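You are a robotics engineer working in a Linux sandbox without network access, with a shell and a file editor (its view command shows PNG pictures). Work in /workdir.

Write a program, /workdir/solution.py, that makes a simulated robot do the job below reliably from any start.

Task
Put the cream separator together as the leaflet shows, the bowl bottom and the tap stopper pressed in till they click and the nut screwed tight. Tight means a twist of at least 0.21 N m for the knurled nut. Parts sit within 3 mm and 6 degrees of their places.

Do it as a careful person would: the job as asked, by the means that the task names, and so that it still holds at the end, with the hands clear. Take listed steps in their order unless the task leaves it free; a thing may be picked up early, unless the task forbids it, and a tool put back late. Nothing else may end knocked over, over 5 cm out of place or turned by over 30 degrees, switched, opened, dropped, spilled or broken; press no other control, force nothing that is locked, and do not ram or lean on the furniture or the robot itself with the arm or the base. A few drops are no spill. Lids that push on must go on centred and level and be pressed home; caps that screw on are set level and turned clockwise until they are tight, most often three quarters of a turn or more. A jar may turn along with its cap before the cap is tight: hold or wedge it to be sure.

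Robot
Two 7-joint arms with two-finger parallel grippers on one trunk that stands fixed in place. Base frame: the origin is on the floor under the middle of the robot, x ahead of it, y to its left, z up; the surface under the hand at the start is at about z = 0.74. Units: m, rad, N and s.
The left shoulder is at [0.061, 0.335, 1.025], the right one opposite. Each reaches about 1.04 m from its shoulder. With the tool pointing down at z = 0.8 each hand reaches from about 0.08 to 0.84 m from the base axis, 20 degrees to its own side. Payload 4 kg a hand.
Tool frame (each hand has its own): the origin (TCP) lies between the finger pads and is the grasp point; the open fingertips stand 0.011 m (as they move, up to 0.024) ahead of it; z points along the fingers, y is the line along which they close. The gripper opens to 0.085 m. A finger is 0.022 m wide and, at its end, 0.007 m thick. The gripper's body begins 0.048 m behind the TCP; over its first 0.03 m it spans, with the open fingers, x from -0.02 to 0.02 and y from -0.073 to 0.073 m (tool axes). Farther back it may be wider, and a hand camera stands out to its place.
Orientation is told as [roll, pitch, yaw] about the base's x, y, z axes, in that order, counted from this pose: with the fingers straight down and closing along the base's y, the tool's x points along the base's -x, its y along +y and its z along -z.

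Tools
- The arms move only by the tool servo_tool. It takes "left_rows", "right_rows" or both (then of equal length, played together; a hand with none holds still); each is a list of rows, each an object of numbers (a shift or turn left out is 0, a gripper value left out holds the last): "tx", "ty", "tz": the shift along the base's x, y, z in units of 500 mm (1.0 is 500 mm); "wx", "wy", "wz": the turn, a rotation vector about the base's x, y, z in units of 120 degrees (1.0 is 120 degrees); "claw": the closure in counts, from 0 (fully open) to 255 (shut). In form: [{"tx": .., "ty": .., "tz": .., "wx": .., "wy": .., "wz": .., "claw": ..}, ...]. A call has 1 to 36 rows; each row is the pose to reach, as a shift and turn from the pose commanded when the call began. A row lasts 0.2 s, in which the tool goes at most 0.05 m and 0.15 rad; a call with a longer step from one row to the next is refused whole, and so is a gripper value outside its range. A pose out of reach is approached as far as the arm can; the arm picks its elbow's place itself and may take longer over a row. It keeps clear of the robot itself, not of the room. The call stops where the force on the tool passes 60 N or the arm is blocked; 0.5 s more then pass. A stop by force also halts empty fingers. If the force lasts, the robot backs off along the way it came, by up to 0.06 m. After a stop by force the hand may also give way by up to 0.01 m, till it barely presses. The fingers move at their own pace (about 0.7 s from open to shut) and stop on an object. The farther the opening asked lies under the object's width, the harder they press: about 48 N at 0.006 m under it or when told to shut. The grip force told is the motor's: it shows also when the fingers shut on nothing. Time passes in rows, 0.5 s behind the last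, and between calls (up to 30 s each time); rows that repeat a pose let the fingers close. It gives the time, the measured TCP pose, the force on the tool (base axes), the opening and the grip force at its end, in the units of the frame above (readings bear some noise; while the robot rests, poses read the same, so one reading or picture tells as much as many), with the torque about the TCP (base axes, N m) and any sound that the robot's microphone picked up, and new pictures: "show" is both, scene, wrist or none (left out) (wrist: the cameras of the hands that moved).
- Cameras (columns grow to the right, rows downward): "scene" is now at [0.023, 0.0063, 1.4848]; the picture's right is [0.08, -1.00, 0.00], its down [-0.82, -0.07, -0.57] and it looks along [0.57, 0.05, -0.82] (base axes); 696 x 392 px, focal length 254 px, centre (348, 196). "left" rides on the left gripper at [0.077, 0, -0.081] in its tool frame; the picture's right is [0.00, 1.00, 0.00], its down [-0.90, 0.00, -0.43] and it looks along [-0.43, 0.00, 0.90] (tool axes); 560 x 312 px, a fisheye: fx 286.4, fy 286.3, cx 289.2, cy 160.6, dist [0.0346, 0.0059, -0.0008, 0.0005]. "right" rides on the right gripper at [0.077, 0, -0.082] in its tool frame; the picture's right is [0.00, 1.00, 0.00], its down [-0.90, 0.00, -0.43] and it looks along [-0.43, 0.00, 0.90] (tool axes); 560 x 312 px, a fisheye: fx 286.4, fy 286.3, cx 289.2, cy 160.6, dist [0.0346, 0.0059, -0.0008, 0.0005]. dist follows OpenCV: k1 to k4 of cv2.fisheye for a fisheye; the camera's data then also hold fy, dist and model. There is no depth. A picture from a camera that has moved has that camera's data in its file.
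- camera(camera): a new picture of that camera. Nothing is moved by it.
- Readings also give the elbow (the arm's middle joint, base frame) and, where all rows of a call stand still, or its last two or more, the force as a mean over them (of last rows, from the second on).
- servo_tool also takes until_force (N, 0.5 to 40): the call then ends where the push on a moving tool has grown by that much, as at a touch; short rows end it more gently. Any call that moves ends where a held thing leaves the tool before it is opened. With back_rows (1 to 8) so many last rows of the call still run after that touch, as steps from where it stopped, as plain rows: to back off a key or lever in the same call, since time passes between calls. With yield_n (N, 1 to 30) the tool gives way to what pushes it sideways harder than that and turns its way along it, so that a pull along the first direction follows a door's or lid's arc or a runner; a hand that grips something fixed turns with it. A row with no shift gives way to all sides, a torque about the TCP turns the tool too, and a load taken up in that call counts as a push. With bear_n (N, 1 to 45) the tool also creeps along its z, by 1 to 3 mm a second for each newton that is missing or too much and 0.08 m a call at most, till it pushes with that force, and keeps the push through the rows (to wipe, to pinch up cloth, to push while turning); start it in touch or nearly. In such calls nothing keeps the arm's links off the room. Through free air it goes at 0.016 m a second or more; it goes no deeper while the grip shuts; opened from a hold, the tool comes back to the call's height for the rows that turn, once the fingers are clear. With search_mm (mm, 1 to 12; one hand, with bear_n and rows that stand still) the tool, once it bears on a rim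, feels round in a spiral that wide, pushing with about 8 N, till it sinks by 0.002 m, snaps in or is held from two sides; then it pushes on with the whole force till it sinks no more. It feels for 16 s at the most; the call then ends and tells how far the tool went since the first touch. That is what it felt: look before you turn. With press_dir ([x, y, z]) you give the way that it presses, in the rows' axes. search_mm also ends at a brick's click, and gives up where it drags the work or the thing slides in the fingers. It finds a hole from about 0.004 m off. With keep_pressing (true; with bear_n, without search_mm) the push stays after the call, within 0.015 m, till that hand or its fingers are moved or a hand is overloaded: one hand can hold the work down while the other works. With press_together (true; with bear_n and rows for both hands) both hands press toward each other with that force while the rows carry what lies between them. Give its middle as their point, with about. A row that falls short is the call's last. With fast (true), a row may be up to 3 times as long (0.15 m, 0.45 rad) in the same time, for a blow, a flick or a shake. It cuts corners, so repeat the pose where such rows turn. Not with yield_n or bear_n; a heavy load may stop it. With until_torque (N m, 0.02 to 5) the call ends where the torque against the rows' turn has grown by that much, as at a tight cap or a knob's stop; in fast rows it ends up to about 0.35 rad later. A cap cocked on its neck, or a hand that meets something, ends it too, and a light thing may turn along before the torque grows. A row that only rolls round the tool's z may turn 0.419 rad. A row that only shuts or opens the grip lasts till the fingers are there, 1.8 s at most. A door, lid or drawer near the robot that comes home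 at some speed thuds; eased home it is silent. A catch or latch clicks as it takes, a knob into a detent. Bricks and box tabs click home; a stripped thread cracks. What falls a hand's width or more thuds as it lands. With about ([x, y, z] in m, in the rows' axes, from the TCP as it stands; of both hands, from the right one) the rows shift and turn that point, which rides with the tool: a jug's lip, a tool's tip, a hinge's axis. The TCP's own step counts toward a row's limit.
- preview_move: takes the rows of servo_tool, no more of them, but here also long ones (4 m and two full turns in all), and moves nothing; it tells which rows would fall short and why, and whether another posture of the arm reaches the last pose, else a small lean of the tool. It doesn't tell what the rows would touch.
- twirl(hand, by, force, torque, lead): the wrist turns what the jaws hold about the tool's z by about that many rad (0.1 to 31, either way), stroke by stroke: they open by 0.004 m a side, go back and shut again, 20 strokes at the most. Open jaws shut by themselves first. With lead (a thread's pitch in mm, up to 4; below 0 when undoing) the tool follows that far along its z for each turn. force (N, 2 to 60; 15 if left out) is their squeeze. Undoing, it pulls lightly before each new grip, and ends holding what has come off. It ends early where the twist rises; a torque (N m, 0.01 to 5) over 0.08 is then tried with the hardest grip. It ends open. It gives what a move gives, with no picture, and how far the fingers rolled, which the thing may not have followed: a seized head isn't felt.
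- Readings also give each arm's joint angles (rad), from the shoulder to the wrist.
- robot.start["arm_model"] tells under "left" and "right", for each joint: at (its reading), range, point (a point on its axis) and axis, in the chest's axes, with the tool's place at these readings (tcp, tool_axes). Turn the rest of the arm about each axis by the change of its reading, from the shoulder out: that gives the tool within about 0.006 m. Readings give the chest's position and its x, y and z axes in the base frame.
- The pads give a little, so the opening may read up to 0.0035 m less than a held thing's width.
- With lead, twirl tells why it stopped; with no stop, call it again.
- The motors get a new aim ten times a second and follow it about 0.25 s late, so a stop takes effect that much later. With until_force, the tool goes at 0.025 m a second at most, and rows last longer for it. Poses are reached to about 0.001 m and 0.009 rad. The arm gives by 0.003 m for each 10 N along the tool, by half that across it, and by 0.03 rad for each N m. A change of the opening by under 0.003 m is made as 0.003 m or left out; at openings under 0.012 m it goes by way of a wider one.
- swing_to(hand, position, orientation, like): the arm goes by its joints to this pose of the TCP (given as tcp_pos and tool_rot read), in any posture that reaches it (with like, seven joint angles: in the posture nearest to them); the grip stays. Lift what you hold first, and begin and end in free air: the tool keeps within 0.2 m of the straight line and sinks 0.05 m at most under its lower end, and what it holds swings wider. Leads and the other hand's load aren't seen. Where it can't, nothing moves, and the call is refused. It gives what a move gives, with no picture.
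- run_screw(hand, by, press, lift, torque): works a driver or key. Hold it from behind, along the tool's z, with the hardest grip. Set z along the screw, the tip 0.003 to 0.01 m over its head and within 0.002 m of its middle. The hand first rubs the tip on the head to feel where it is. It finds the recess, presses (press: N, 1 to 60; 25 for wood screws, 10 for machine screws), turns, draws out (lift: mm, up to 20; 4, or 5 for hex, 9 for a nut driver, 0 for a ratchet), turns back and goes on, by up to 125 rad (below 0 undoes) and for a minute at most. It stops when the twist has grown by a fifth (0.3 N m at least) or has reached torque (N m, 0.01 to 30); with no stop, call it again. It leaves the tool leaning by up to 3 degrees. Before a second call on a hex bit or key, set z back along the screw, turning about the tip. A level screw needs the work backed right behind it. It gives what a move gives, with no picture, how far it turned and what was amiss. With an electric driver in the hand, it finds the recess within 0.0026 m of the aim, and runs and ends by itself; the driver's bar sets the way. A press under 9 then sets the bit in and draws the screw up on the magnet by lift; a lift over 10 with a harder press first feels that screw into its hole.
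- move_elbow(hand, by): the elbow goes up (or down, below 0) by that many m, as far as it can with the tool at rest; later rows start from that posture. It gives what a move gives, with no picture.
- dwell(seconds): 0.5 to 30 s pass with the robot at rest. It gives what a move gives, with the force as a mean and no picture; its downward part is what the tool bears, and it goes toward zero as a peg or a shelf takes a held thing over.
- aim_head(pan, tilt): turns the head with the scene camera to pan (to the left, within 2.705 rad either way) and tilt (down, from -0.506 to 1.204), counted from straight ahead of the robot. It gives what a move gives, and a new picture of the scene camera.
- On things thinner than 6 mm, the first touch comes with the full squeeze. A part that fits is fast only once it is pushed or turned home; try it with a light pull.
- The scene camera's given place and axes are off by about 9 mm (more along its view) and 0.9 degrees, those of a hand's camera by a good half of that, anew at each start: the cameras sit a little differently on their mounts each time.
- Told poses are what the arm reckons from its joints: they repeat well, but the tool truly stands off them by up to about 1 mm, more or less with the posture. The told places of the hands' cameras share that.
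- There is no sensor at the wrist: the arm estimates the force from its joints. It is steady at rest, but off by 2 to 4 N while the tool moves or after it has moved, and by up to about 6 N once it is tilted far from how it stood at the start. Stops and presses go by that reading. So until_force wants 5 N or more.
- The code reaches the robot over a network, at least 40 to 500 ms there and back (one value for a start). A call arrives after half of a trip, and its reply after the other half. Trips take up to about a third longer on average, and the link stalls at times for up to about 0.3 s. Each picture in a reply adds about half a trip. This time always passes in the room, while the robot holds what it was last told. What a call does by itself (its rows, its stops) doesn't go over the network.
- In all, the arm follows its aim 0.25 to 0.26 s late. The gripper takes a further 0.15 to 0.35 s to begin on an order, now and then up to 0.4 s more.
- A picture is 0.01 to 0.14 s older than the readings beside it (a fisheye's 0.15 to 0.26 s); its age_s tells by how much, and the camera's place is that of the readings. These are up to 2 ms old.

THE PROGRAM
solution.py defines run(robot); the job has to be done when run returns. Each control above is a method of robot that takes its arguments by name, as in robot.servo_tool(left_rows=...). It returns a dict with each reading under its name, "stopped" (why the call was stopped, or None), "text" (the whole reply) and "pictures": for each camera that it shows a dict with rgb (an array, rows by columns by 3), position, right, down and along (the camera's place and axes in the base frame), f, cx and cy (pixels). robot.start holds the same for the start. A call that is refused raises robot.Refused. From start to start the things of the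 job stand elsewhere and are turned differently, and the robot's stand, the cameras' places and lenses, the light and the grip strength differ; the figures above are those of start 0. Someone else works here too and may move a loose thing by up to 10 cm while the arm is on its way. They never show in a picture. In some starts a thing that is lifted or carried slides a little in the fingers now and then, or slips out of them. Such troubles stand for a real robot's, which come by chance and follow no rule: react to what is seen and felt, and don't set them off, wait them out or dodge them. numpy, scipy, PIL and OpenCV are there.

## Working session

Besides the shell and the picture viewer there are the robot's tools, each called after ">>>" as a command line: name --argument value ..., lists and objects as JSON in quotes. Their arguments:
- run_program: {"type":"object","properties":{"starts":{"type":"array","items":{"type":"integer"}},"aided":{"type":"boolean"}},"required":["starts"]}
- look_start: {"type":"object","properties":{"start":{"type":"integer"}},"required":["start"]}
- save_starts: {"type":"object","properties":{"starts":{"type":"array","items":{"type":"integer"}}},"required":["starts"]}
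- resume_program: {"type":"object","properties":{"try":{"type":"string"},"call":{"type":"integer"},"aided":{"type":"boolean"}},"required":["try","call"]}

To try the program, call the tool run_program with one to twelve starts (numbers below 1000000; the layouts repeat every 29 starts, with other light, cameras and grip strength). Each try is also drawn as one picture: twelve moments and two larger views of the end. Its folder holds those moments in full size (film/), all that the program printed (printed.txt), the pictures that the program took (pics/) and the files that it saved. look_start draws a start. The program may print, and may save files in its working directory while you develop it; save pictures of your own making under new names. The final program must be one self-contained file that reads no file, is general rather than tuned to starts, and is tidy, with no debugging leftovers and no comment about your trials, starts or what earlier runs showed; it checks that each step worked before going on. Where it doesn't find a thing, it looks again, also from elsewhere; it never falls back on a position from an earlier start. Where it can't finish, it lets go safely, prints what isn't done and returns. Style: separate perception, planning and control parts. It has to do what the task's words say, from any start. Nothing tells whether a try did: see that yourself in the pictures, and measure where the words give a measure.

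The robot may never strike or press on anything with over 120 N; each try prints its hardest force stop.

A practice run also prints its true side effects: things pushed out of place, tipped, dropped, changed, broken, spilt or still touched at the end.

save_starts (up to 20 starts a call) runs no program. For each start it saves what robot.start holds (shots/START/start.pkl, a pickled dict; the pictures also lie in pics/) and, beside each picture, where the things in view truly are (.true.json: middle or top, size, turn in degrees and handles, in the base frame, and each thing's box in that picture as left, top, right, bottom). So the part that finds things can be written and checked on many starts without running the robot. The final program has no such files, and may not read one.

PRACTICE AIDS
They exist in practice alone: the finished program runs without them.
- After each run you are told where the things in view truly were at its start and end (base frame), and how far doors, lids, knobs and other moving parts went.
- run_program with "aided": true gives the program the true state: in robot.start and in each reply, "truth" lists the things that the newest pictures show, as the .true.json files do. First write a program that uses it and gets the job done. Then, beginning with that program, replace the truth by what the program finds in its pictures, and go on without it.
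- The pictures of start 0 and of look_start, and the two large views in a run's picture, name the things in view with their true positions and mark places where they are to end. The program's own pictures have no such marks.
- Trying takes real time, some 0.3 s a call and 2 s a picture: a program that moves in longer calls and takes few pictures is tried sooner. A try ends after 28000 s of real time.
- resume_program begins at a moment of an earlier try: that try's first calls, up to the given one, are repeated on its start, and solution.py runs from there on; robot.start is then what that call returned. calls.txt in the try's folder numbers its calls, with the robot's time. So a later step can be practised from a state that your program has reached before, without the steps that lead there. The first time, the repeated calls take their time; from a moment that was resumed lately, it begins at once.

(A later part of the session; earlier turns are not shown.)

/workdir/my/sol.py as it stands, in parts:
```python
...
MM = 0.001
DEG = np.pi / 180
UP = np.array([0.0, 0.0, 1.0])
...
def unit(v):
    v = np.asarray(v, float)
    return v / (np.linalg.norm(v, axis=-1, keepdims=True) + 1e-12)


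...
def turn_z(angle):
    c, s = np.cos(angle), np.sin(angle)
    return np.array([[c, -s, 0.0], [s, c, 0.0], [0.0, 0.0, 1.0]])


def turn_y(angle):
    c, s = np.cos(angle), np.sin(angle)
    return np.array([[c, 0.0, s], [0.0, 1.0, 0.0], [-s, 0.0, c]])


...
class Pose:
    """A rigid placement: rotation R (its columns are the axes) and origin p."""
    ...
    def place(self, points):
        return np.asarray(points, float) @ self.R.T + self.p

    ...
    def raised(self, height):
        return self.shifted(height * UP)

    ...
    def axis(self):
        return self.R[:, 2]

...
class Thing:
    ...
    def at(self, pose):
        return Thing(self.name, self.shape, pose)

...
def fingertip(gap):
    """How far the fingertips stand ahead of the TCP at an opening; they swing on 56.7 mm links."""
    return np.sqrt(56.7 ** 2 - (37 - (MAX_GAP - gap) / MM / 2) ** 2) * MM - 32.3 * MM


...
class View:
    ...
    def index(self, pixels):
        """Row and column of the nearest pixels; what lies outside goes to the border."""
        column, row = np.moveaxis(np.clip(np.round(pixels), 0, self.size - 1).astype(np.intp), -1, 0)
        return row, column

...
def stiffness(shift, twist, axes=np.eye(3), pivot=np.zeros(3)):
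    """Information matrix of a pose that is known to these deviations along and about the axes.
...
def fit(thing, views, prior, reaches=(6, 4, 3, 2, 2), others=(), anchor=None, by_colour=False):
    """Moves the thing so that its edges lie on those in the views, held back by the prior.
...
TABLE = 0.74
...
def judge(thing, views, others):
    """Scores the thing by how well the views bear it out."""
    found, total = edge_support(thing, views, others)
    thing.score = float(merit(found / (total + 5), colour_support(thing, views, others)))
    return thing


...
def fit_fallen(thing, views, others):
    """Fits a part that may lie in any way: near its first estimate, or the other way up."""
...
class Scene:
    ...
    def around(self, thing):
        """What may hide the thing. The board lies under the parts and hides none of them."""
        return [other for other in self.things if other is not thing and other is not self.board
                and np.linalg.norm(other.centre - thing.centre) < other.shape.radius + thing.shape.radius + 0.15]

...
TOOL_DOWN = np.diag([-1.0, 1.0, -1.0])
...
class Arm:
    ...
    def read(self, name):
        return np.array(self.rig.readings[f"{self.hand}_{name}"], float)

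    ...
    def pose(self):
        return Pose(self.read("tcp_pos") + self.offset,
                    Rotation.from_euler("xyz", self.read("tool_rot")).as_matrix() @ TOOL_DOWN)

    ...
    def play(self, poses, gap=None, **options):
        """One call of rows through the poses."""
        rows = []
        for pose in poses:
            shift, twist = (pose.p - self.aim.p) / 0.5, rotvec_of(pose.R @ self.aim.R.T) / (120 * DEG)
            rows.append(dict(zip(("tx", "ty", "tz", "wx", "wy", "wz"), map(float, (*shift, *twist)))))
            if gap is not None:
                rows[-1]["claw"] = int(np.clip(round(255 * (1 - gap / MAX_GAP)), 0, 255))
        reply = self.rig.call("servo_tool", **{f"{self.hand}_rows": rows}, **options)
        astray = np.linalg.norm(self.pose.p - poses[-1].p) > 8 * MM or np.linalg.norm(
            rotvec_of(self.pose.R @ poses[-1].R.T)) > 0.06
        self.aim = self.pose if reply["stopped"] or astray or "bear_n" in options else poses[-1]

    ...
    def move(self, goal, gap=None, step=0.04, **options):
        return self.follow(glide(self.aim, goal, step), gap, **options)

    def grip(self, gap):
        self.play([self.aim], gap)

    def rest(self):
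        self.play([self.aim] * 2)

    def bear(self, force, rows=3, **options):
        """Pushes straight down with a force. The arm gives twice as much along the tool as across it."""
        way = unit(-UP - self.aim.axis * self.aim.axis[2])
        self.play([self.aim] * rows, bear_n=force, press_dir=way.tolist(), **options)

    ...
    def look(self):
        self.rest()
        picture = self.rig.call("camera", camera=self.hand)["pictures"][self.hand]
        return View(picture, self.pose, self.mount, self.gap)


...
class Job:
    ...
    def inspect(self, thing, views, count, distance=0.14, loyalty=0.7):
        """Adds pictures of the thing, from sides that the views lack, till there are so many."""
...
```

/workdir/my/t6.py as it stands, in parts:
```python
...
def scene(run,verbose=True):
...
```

```bash
cd /workdir/my; L=../runs/034_start2055/log.txt; grep -v "'left_rows': 2}\|'right_rows': 2}" $L | cut -c1-200 | sed 's/servo_tool //' | head -110
```

```text
== step 8 after call 399
400 t588 w6 right {'right_rows': 10} p[587.  -59.2 911. ] F[-0.4 -0.4  1.6] g85.3  
   rest cone disc True s0.73 p[577.8 -64.7 750. ] d[ 0.6  0.6 -0. ] t0.0
   plan cone disc left finalTrue c2.3 lean-0 tilt0/0 drop0 h1 6s
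403 t599 w19 right {'right_rows': 13} p[ 469.4 -500.4 1139.8] F[ 0.8 -0.3  0.6] g85.3  
404 t600 w19 swing_to right {} p[ 469.3 -500.1 1140.1] F[0.6 0.  0.8] g85.3  
405 t604 w22 left {'left_rows': 17} p[577.2 -64.5 875.4] F[-1.8  0.  -0.3] g64.5  
406 t607 w23 left {'left_rows': 4, 'until_force': 16.0} p[578.2 -64.2 815.3] F[-1.5  0.5  2.8] g64.5  
   rest cone disc True s0.68 p[577.2 -64.8 750. ] d[-0.6 -0.1 -0. ] t0.0
409 t611 w26 left {'left_rows': 4, 'until_force': 10.0} p[577.3 -64.3 768. ] F[-2.4 -0.5  0.9] g64.5  
410 t613 w27 left {'left_rows': 1} p[578.  -65.5 776.6] F[-3.8  0.4  8.1] g47.7  
411 t615 w29 left {'left_rows': 1} p[578.9 -66.3 777.7] F[-1.9  0.1 -0.4] g63.6  
412 t616 w29 left {'left_rows': 1} p[575.9 -63.2 806.7] F[-1.4  0.5  0.3] g63.6  
## Step 9: the fingers did not close on the cone disc.
413 t618 w31 left {'left_rows': 7} p[ 545.4   -7.5 1063. ] F[-2.2  0.6 -0.5] g85.3  
416 t621 w33 left {'left_rows': 5} p[ 439.4   14.6 1022.7] F[-0.4  0.2  0.9] g85.3  
419 t625 w36 left {'left_rows': 9} p[ 577.5   93.7 1023.7] F[-2.   3.6  1.5] g85.3  
   rest necked disc True s0.75 p[ 614.4 -184.3  761.5] d[0.1 0.2 0. ] t0.0
   rest bowl hood True s0.50 p[ 701.8 -181.7  750. ] d[-1.   0.5  0. ] t0.0
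   rest knurled nut True s0.83 p[420.6  50.7 740. ] d[-0.8 -0.2 -0. ] t0.0
   search cone disc OpenGround 1s s0.78 c[578.5 -66.3 758.2] t0
422 t629 w39 left {'left_rows': 5} p[578.6 -25.5 904. ] F[0.6 0.4 1.6] g85.3  
425 t634 w43 left {'left_rows': 19} p[583.7 -53.2 908.9] F[-1.1  0.8 -0.6] g85.3  
   found cone disc True s0.77 c[578.6 -66.7 758.5] t0
429 t644 w51 left {'left_rows': 19} p[579.3 -27.8 906.3] F[-1.6 -0.1  1.3] g85.3  
   rest cone disc True s0.77 p[578.3 -66.5 750. ] d[-0.2  0.2 -0.1] t0.0
   plan cone disc left finalTrue c2.4 lean0 tilt0/0 drop0 h1 6s
433 t654 w63 left {'left_rows': 6} p[578.8 -42.8 866.8] F[-1.2 -0.2  1.4] g64.5  
434 t657 w65 left {'left_rows': 8, 'until_force': 16.0} p[578.4 -66.4 815.7] F[-1.6  0.1  2.2] g64.5  
   rest cone disc True s0.70 p[578.4 -66.5 750. ] d[ 0.1  0.  -0. ] t0.0
437 t661 w68 left {'left_rows': 4, 'until_force': 10.0} p[578.5 -66.2 768.5] F[-3.1  0.4  0.3] g64.5  
438 t662 w70 left {'left_rows': 1} p[578.7 -67.  770.7] F[-2.4 -0.2  2.5] g55.6  
439 t663 w72 left {'left_rows': 4, 'until_force': 18.0} p[578.9 -66.3 779.4] F[-0.1  0.6  1.9] g49.6 STOP stopped in row 1 (left hand): the held thing left the tool; the commanded pose is n
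## Step 9: the cone disc slipped out of the fingers.
441 t667 w74 left {'left_rows': 10} p[ 546.4   -9.4 1063.4] F[-0.4  0.7  0.5] g85.3  
444 t670 w77 left {'left_rows': 5} p[ 441.3   13.4 1022.8] F[0.7 0.6 0.6] g85.3  
447 t674 w80 left {'left_rows': 9} p[ 578.6   92.3 1022.9] F[0.  1.2 0.9] g85.3  
   rest necked disc True s0.76 p[ 614.7 -184.5  761.5] d[ 0.2 -0.2 -0. ] t0.0
   rest bowl hood True s0.50 p[ 702.4 -181.8  750. ] d[ 0.6 -0.   0. ] t0.0
   rest knurled nut True s0.84 p[420.7  50.4 740. ] d[ 0.1 -0.4  0. ] t0.0
   search cone disc OpenGround 0s s0.79 c[578.8 -66.  757.9] t0
450 t678 w83 left {'left_rows': 5} p[579.3 -25.3 904.5] F[-1.8  2.3  2. ] g85.3  
453 t684 w86 left {'left_rows': 19} p[584.7 -53.5 909.8] F[-2.5  1.4  0.1] g85.3  
   found cone disc True s0.76 c[578.7 -66.1 758.5] t0
457 t692 w93 left {'left_rows': 19} p[579.1 -28.5 904.8] F[-1.  -0.3  1.1] g85.3  
   rest cone disc True s0.76 p[578.7 -66.1 750. ] d[ 0.1  0.  -0.1] t0.0
   plan cone disc left finalTrue c2.4 lean-0 tilt0/0 drop0 h1 5s
461 t701 w104 left {'left_rows': 6} p[578.7 -41.9 869.6] F[-1.1 -0.1  0.5] g64.5  
462 t704 w105 left {'left_rows': 9, 'until_force': 16.0} p[579.5 -66.3 815.9] F[-1.9 -0.2  1. ] g64.5  
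   rest cone disc True s0.68 p[578.6 -66.  750.1] d[-0.1  0.1  0.1] t0.0
465 t708 w108 left {'left_rows': 4, 'until_force': 10.0} p[579.1 -65.8 768.6] F[-1.2  2.   0.7] g64.5  
466 t710 w110 left {'left_rows': 1} p[579.7 -67.2 778.5] F[-3.3  2.7 14. ] g47.3  
467 t711 w112 left {'left_rows': 1} p[578.6 -66.1 768.5] F[-2.2  1.2  0.2] g64.5  
## Step 9: the fingers did not close on the cone disc.
469 t715 w115 left {'left_rows': 11} p[ 545.8   -8.4 1063.4] F[-1.7  0.6  1. ] g85.3  
472 t718 w117 left {'left_rows': 5} p[ 441.8   14.  1023.9] F[0.3 0.8 0.9] g85.3  
475 t722 w120 left {'left_rows': 9} p[ 579.2   93.3 1023.7] F[-2.   3.4  1.6] g85.3  
   rest necked disc True s0.74 p[ 614.5 -184.4  761.5] d[-0.1  0.1  0. ] t0.0
   rest bowl hood True s0.50 p[ 702.2 -182.1  750. ] d[-0.2 -0.3  0. ] t0.0
   rest knurled nut True s0.83 p[420.6  50.6 740. ] d[-0.1  0.2  0. ] t0.0
   search cone disc OpenGround 0s None
   search cone disc OpenGround 3s s0.65 c[579.1 -64.4 745.4] t176
478 t728 w126 left {'left_rows': 5} p[580.1 -22.9 892.1] F[-1.8  1.2  1.3] g85.3  
481 t734 w130 left {'left_rows': 19} p[579.6 -45.3 896.7] F[0.4 1.8 1.4] g85.3  
482 t736 w131 left {'left_rows': 6} p[579.7 -52.4 897.6] F[-1.4  0.6  0.7] g85.3  
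   found cone disc False s0.76 c[578.8 -64.5 758.3] t0
   search cone disc Ledges 1s s0.14 c[653.    0.  834.5] t11
   search cone disc Ledges 12s s0.27 c[633.4  18.5 838.3] t91
485 t755 w156 left {'left_rows': 16} p[ 469.9  500.  1140.3] F[-1.3 -1.   0.4] g85.3  
489 t760 w159 left {'left_rows': 7} p[ 687.4  460.1 1093.7] F[-1.9 -0.1  1.5] g85.3  
492 t764 w162 left {'left_rows': 8} p[ 687.1  162.2 1095.4] F[-0.1  0.3  1.5] g85.3  
495 t768 w165 left {'left_rows': 7} p[ 433.1  160.9 1100.6] F[-1.3  1.3  1. ] g85.3  
498 t772 w168 left {'left_rows': 9} p[ 470.8  500.8 1140.4] F[-0.8 -2.   0.3] g85.3  
499 t772 w168 left {'left_rows': 1} p[ 470.7  500.3 1140.6] F[-0.9 -1.9  0.2] g85.3  
500 t774 w169 swing_to left {} p[ 470.6  500.2 1139.8] F[ 0.1 -1.1  0.6] g85.3  
501 t775 w169 right {'right_rows': 1} p[ 469.3 -499.9 1140.1] F[-0.8 -2.9  2.2] g85.3  
505 t779 w172 right {'right_rows': 7} p[ 687.7 -456.3 1084.9] F[-0.8  0.8  0. ] g85.3  
508 t783 w175 right {'right_rows': 8} p[ 687.  -156.7 1083.9] F[-0.8 -0.6  1.3] g85.3  
511 t787 w177 right {'right_rows': 7} p[ 431.9 -156.2 1090.3] F[-1.   0.1 -0.6] g85.3  
514 t791 w180 right {'right_rows': 9} p[ 470.1 -499.5 1139.8] F[-2.7 -0.9  1. ] g85.3  
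   search cone disc OpenGround 1s s0.12 c[1056.2  722.   745.9] t2
   search cone disc OpenGround 6s s0.60 c[578.7 -64.5 757.1] t20
515 t802 w192 right {'right_rows': 13} p[588.  -59.9 910. ] F[-1.3  0.4  1.2] g85.3  
518 t809 w196 right {'right_rows': 17} p[578.1 -75.8 908.8] F[ 0.3 -1.2  1.3] g85.3  
   found cone disc False s0.75 c[579.4 -64.4 758.2] t0
   search cone disc Ledges 2s s0.19 c[761.2 211.8 817.2] t3
   search cone disc Ledges 84s s0.29 c[806.4 195.2 772.5] t100
521 t843 w302 right {'right_rows': 13} p[ 469.  -500.2 1140.5] F[-0.6  0.6 -0.7] g85.3  
522 t844 w302 swing_to right {} p[ 470.2 -500.2 1140.3] F[-0.4 -0.5  1.2] g85.3  
523 t848 w304 left {'left_rows': 11} p[650.2 192.4 935. ] F[-1.5  0.3  0.7] g85.3  
526 t855 w309 left {'left_rows': 19} p[672.1 171.1 938.6] F[-0.8  1.3  0.1] g85.3  
   search cone disc OpenGround 0s None
   search cone disc OpenGround 0s None
   search cone disc Ledges 1s s0.07 c[652.7  73.5 891.5] t3
   search cone disc Ledges 9s s0.21 c[752.5 174.5 771.8] t101
530 t869 w327 left {'left_rows': 5} p[584.2 166.  939.9] F[-3.9  1.5  0.1] g85.3  
533 t875 w331 left {'left_rows': 21} p[568.2 152.3 966. ] F[-2.4  0.4  1.5] g85.3  
534 t879 w333 left {'left_rows': 14} p[559.5 140.9 939.2] F[-0.4 -0.9 -0.2] g85.3  
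   search cone disc OpenGround 0s None
   search cone disc OpenGround 0s None
   search cone disc Ledges 1s s0.14 c[617.3 132.7 904.3] t3
   search cone disc Ledges 8s s0.19 c[585.  106.4 873.8] t92
537 t894 w351 left {'left_rows': 15} p[575.5  32.5 939.1] F[-1.  -0.9 -0.4] g85.3  
540 t897 w354 left {'left_rows': 8} p[520.7 145.6 906.6] F[-2.   1.7  0.3] g85.3  
   search cone disc OpenGround 0s None
   search cone disc OpenGround 0s None
   search cone disc Ledges 1s s0.12 c[652.8  55.2 758.8] t3
   search cone disc Ledges 8s s0.30 c[638.1  27.3 776. ] t106
543 t911 w370 left {'left_rows': 13} p[602.5   6.2 923.3] F[ 0.2 -0.2  1.3] g85.3  
546 t917 w374 left {'left_rows': 19} p[622.1  18.  926.8] F[ 0.2 -2.   1.9] g85.3  
```

```bash
cd /workdir/my; cat > exp.py <<'E'
from sol import *
import sol
def say(*a): print(*a,flush=True)
def st(arm,tag): say(f'   {tag}: z{arm.pose.p[2]*1000:.1f} tip{(arm.pose.place((0,0,fingertip(arm.gap)))[2])*1000:.1f} aim{arm.aim.p[2]*1000:.1f} g{arm.gap*1000:.1f} F{arm.read("force")} grip{arm.read("grasp_force")}')
def locate(job,th):
    v=job.inspect(th,[],2);f=fit_fallen(th,v,job.scene.around(th));th.pose=f.pose;say('disc',th.pose.p*1000,th.pose.tilt/DEG,f.score)
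def pinch(job,th,arm,side,opening,force,closed,lean=0,slow=False):
    say('pinch',side,opening,force,closed,lean,slow)
    R=turn_z(side*DEG)@turn_y(lean*DEG)@TOOL_DOWN
    corner=np.array([11*MM*np.sign(R[2,0])*-1*(lean!=0),0,fingertip(opening*MM)])
    tool=Pose(th.pose.p+2*MM*UP-R@corner,R)
    job.go(arm,tool.raised(0.045),opening*MM)
    arm.move(tool,step=0.01,until_force=10);arm.rest();st(arm,'near')
    arm.bear(force,rows=6);st(arm,'bear')
    way=unit(-UP-arm.aim.axis*arm.aim.axis[2])
    if slow:
        arm.play([arm.aim]*4,closed*MM,bear_n=force,press_dir=way.tolist())
    else:
        arm.aim=arm.aim.raised(-0.0003*force);arm.grip(closed*MM)
    st(arm,'closed')
    arm.move(arm.aim.raised(0.03),step=0.004);arm.rest();st(arm,'lifted')
    ok=arm.gap>(closed+0.5)*MM
    arm.move(arm.aim.raised(0.03));arm.move(arm.aim.raised(-0.03));arm.rest();st(arm,'shaken')
    v=arm.look();f=judge(fit(th.at(th.pose.raised(0.03)),[v],stiffness(3*MM,0.1)),[v],[]);say('   in hand?',f.score,(f.pose.p-th.pose.p)*1000,f.pose.tilt/DEG)
    arm.move(tool,step=0.005,until_force=8);arm.grip(66*MM);arm.move(arm.aim.raised(0.05))
def go(job):
    sc=job.scene;sc.board.pose=Pose([*sc.board.pose.p[:2],TABLE],turn_z(sc.board.pose.yaw));job.shunned=[];job.last=0
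    th=[t for t in sc.loose if t.name=='cone disc'][0];arm=job.arms['left']
    for a in ((90,61,8,54),(90,61,15,54),(90,61,15,51),(90,61,15,54,0,True),(90,61,25,53),(90,61,12,54,40)):
        locate(job,th)
        try: pinch(job,th,arm,*a)
        except Setback as e: say(e)
E
echo '033_start2055 99 import exp;exp.go(job)' > resume.txt
```

```text
(no output)
```

>>> resume_program --try "033_start2055" --call 331 --aided true

```text
start 2055: the program ran to its end; ended at 790 s after 135 calls; force stops 0; side effects: none; picture: runs/035_start2055/film.png
truly, at the start (base frame, m): rubber ring middle [0.618, -0.275, 0.762], turned -88.0 degrees; milk distributor middle [0.713, -0.062, 0.775], turned -171.0 degrees; cone disc middle [0.436, -0.101, 0.77], turned -88.0 degrees; cone disc middle [0.439, -0.191, 0.77], turned -88.0 degrees; cone disc middle [0.442, -0.281, 0.77], turned -88.0 degrees; cone disc middle [0.524, -0.098, 0.77], turned -88.0 degrees; cone disc middle [0.527, -0.188, 0.77], turned -88.0 degrees; cone disc middle [0.53, -0.278, 0.77], turned -88.0 degrees; necked disc middle [0.615, -0.185, 0.776], turned -88.0 degrees; bowl hood middle [0.703, -0.183, 0.781], turned -88.0 degrees; skim milk spout middle [0.806, 0.242, 0.774], turned -149.0 degrees; cream spout middle [0.486, 0.28, 0.758], turned 26.0 degrees; float chamber middle [0.528, 0.473, 0.76], turned -24.0 degrees; milk tank middle [0.718, 0.468, 0.786], turned -83.0 degrees; milk float middle [0.786, 0.065, 0.752], turned 129.0 degrees; bowl bottom middle [0.477, -0.405, 0.762], turned -149.0 degrees
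truly, at the end (base frame, m): rubber ring middle [0.625, 0.1, 0.845], turned -11.0 degrees; milk distributor middle [0.624, 0.1, 0.871], turned -158.0 degrees; cone disc middle [0.624, 0.1, 0.863], turned -62.0 degrees; cone disc middle [0.625, 0.099, 0.871], turned 1.0 degrees; cone disc middle [0.58, -0.065, 0.758], turned 26.0 degrees; cone disc middle [0.624, 0.1, 0.859], turned -65.0 degrees; cone disc middle [0.624, 0.099, 0.867], turned -61.0 degrees; cone disc middle [0.625, 0.1, 0.875], turned -38.0 degrees; necked disc middle [0.62, -0.19, 0.776], turned -89.0 degrees; bowl hood middle [0.707, -0.186, 0.781], turned -88.0 degrees; skim milk spout middle [0.806, 0.242, 0.774], turned -149.0 degrees; cream spout middle [0.486, 0.28, 0.758], turned 26.0 degrees; float chamber middle [0.528, 0.473, 0.76], turned -24.0 degrees; milk tank middle [0.718, 0.468, 0.786], turned -83.0 degrees; milk float middle [0.786, 0.065, 0.752], turned 129.0 degrees; bowl bottom middle [0.625, 0.1, 0.877], turned -75.0 degrees
 aim770.8 g61.1 F[-0.7 -0.7 -0.7] grip0.0
   bear: z769.7 tip750.6 aim769.7 g58.8 F[-3.7  2.8 19.1] grip6.1
   closed: z770.3 tip750.6 aim765.2 g56.1 F[-4.7  2.3 18.6] grip19.0
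   lifted: z777.0 tip756.8 aim776.9 g53.6 F[-1.3 -0.6  1.2] grip0.0
   shaken: z777.1 tip756.9 aim776.9 g53.6 F[-1.3  1.8  0.8] grip0.1
   in hand? 0.030931827702110462 [ 0.8  0.7 30.2] 4.691990757896385
disc [578.  -63.8 750.1] 0.0015036632170639815 0.7485750668797188
pinch 90 61 15 51 0 False
   near: z770.9 tip752.3 aim770.6 g61.1 F[-0.2  0.5 -0.2] grip0.0
   bear: z768.0 tip750.0 aim768.0 g63.2 F[-2.4  4.5 13.4] grip4.4
   closed: z770.3 tip750.6 aim763.5 g56.1 F[-4.4  3.2 16.5] grip17.9
   lifted: z776.5 tip756.0 aim776.3 g52.1 F[-2.4  0.4 -0.2] grip0.0
   shaken: z776.3 tip755.8 aim776.3 g52.1 F[-1.  -0.2 -0.3] grip0.1
   in hand? 0.04324313590196567 [ 1.   1.3 31.2] 2.2150221583423617
disc [578.4 -63.7 750. ] 0.00615056832320878 0.7552248299069652
pinch 90 61 15 54 0 True
   near: z769.0 tip750.5 aim770.6 g61.5 F[0.  0.9 2.5] grip0.3
   bear: z769.3 tip750.2 aim769.3 g58.8 F[-3.8  4.2 16.4] grip4.8
   closed: z770.3 tip750.6 aim770.3 g56.1 F[-3.8  4.9 16.2] grip20.4
   lifted: z774.0 tip753.9 aim774.0 g54.4 F[-1.4  0.2 -0.4] grip0.0
   shaken: z773.8 tip753.7 aim774.0 g54.4 F[-1.7  0.1  0.3] grip0.0
   in hand? 0.045407654233692765 [ 1.4  1.3 30.7] 1.8124189934784454
disc [578.4 -62.9 750.1] 0.004547216817793127 0.7468023929173994
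pinch 90 61 25 53 0 False
   near: z770.7 tip752.1 aim770.7 g61.1 F[-1.8 -0.4  1. ] grip0.0
   bear: z768.8 tip750.1 aim768.8 g60.5 F[-1.9 -0.5 24.9] grip8.4
   closed: z770.3 tip750.5 aim770.3 g55.6 F[-1.4 -0.5 26. ] grip17.2
   lifted: z779.8 tip759.5 aim779.7 g53.1 F[0.3 0.9 1. ] grip0.0
   shaken: z780.2 tip759.9 aim779.7 g53.1 F[-0.9  1.1  0.4] grip0.1
   in hand? 0.06967309586368382 [ 0.7  1.2 30.8] 3.0000605441172503
disc [579.4 -64.1 750. ] 0.007383495725251402 0.7458440165634362
pinch 90 61 12 54 40 False
   near: z786.6 tip772.3 aim786.1 g61.1 F[-4.5 -0.5  1.7] grip0.1
   bear: z780.1 tip765.6 aim780.1 g61.1 F[-6.3  1.   8.2] grip0.0
   closed: z780.1 tip764.4 aim776.5 g54.4 F[-6.2  1.3  8.4] grip0.1
   lifted: z804.8 tip789.4 aim806.5 g54.4 F[-3.9  2.1 -0.6] grip0.1
   shaken: z805.0 tip789.6 aim806.5 g54.4 F[-2.7  0.8 -1. ] grip0.0
   in hand? 0.12468188198223912 [-0.9 -0.1 26.7] 3.656323469542674
Not mounted: cone disc, necked disc, bowl hood, knurled nut, skim milk spout, cream spout, float chamber, milk float, milk tank, tap stopper.
```

```bash
cd /workdir/my; python - <<'E'
s=open('exp.py').read()
s=s[:s.index('def go(job)')]+'''
def spread(job,th,arm,side,lean,depth,opened):
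    say('spread',side,lean,depth,opened)
    R=turn_z(side*DEG)@turn_y(lean*DEG)@TOOL_DOWN
    corner=np.array([-11*MM*np.sign(R[2,0]),0,fingertip(0)])
    l=abs(lean)*DEG;wide=depth*(np.tan(l)-1/np.tan(l))/2
    out=unit(R[:,2]*(1,1,0))
    tool=Pose(th.pose.p+(16.7-depth)*MM*UP-R@corner+wide*MM*out,R)
    job.go(arm,tool.raised(0.045),0.0);arm.grip(0.0)
    ok=arm.move(tool,step=0.01,until_force=8);arm.rest();st(arm,f'near {ok}');a=arm.look()
    arm.grip(opened*MM);arm.rest();st(arm,'spread')
    arm.move(arm.aim.raised(0.03),step=0.006);arm.rest();st(arm,'lifted')
    arm.move(arm.aim.raised(0.06));arm.move(arm.aim.raised(-0.06));arm.rest();st(arm,'shaken')
    v=arm.look();f=judge(fit(th.at(th.pose.raised(0.03)),[v],stiffness(3*MM,0.1)),[v],[]);say('   in hand?',f.score,(f.pose.p-th.pose.p)*1000,f.pose.tilt/DEG)
    arm.move(tool.raised(0.001),step=0.005,until_force=8);arm.grip(0.0);arm.move(arm.aim.raised(0.05))
def go(job):
    sc=job.scene;sc.board.pose=Pose([*sc.board.pose.p[:2],TABLE],turn_z(sc.board.pose.yaw));job.shunned=[];job.last=0
    th=[t for t in sc.loose if t.name=='cone disc'][0];arm=job.arms['right']
    for a in ((0,45,4.5,14),(0,30,4.5,14),(0,20,4,20)):
        locate(job,th)
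        try: spread(job,th,arm,*a)
        except Setback as e: say(e)
'''
open('exp.py','w').write(s)
E
python - <<'E'
import sys;sys.path.insert(0,'/workdir/my')
from sol import *
R=turn_y(45*DEG)@TOOL_DOWN;print(R)
E
```

```text
[[-0.70710678  0.         -0.70710678]
 [ 0.          1.          0.        ]
 [ 0.70710678  0.         -0.70710678]]
```

```bash
cd /workdir; ls; ls my | head -100; wc -l src/*.py my/final.py; cat my/exp.py; cat my/resume.txt; cat solution.py
```

```text
build.sh
my
pics
runs
shots
solution.py
src
start0
M.npy
__pycache__
a.png
b.png
b29.py
ba.pkl
ba.py
base0.py
bias.py
c.png
cam.py
dbg.py
devrun.py
dv.py
ed.py
exp.py
fallback_028.py
final.py
fv.py
hd.py
l1
lg.py
lib0.py
lib1.py
mont.py
p2.py
prof
prof.py
refine.py
resume.txt
scenes
sm.py
sol.py
src_v1
src_v2
src_v3
src_v4
src_v5
survey_dev.py
t1.py
t10.py
t11.py
t12.py
t13.py
t14.py
t15.py
t16.py
t17.py
t18.py
t19.py
t2.py
t20.py
t21.py
t22.py
t23.py
t24.py
t25.py
t26.py
t27.py
t28.py
t29.py
t3.py
t30.py
t31.py
t32.py
t4.py
t5.py
t6.log
t6.py
t7.py
t8.py
t9.log
t9.py
tomo.py
truth.py
tt.py
ver.py
wrapper.py
   349 src/a_geometry.py
   114 src/b_shapes.py
   286 src/c_camera.py
   260 src/d_search.py
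   198 src/d_tracking.py
   121 src/e_kinematics.py
   558 src/f_planning.py
   118 src/g_control.py
   635 src/h_job.py
  2631 my/final.py
  5270 total
from sol import *
import sol
def say(*a): print(*a,flush=True)
def st(arm,tag): say(f'   {tag}: z{arm.pose.p[2]*1000:.1f} tip{(arm.pose.place((0,0,fingertip(arm.gap)))[2])*1000:.1f} aim{arm.aim.p[2]*1000:.1f} g{arm.gap*1000:.1f} F{arm.read("force")} grip{arm.read("grasp_force")}')
def locate(job,th):
    v=job.inspect(th,[],2);f=fit_fallen(th,v,job.scene.around(th));th.pose=f.pose;say('disc',th.pose.p*1000,th.pose.tilt/DEG,f.score)
def pinch(job,th,arm,side,opening,force,closed,lean=0,slow=False):
    say('pinch',side,opening,force,closed,lean,slow)
    R=turn_z(side*DEG)@turn_y(lean*DEG)@TOOL_DOWN
    corner=np.array([11*MM*np.sign(R[2,0])*-1*(lean!=0),0,fingertip(opening*MM)])
    tool=Pose(th.pose.p+2*MM*UP-R@corner,R)
    job.go(arm,tool.raised(0.045),opening*MM)
    arm.move(tool,step=0.01,until_force=10);arm.rest();st(arm,'near')
    arm.bear(force,rows=6);st(arm,'bear')
    way=unit(-UP-arm.aim.axis*arm.aim.axis[2])
    if slow:
        arm.play([arm.aim]*4,closed*MM,bear_n=force,press_dir=way.tolist())
    else:
        arm.aim=arm.aim.raised(-0.0003*force);arm.grip(closed*MM)
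    st(arm,'closed')
    arm.move(arm.aim.raised(0.03),step=0.004);arm.rest();st(arm,'lifted')
    ok=arm.gap>(closed+0.5)*MM
    arm.move(arm.aim.raised(0.03));arm.move(arm.aim.raised(-0.03));arm.rest();st(arm,'shaken')
    v=arm.look();f=judge(fit(th.at(th.pose.raised(0.03)),[v],stiffness(3*MM,0.1)),[v],[]);say('   in hand?',f.score,(f.pose.p-th.pose.p)*1000,f.pose.tilt/DEG)
    arm.move(tool,step=0.005,until_force=8);arm.grip(66*MM);arm.move(arm.aim.raised(0.05))

def spread(job,th,arm,side,lean,depth,opened):
    say('spread',side,lean,depth,opened)
    R=turn_z(side*DEG)@turn_y(lean*DEG)@TOOL_DOWN
    corner=np.array([-11*MM*np.sign(R[2,0]),0,fingertip(0)])
    l=abs(lean)*DEG;wide=depth*(np.tan(l)-1/np.tan(l))/2
    out=unit(R[:,2]*(1,1,0))
    tool=Pose(th.pose.p+(16.7-depth)*MM*UP-R@corner+wide*MM*out,R)
    job.go(arm,tool.raised(0.045),0.0);arm.grip(0.0)
    ok=arm.move(tool,step=0.01,until_force=8);arm.rest();st(arm,f'near {ok}');a=arm.look()
    arm.grip(opened*MM);arm.rest();st(arm,'spread')
    arm.move(arm.aim.raised(0.03),step=0.006);arm.rest();st(arm,'lifted')
    arm.move(arm.aim.raised(0.06));arm.move(arm.aim.raised(-0.06));arm.rest();st(arm,'shaken')
    v=arm.look();f=judge(fit(th.at(th.pose.raised(0.03)),[v],stiffness(3*MM,0.1)),[v],[]);say('   in hand?',f.score,(f.pose.p-th.pose.p)*1000,f.pose.tilt/DEG)
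    arm.move(tool.raised(0.001),step=0.005,until_force=8);arm.grip(0.0);arm.move(arm.aim.raised(0.05))
def go(job):
    sc=job.scene;sc.board.pose=Pose([*sc.board.pose.p[:2],TABLE],turn_z(sc.board.pose.yaw));job.shunned=[];job.last=0
    th=[t for t in sc.loose if t.name=='cone disc'][0];arm=job.arms['right']
    for a in ((0,45,4.5,14),(0,30,4.5,14),(0,20,4,20)):
        locate(job,th)
        try: spread(job,th,arm,*a)
        except Setback as e: say(e)
033_start2055 99 import exp;exp.go(job)
import sys;sys.path.insert(0,'/workdir/my')
import devrun
def run(robot): devrun.run(robot)
```

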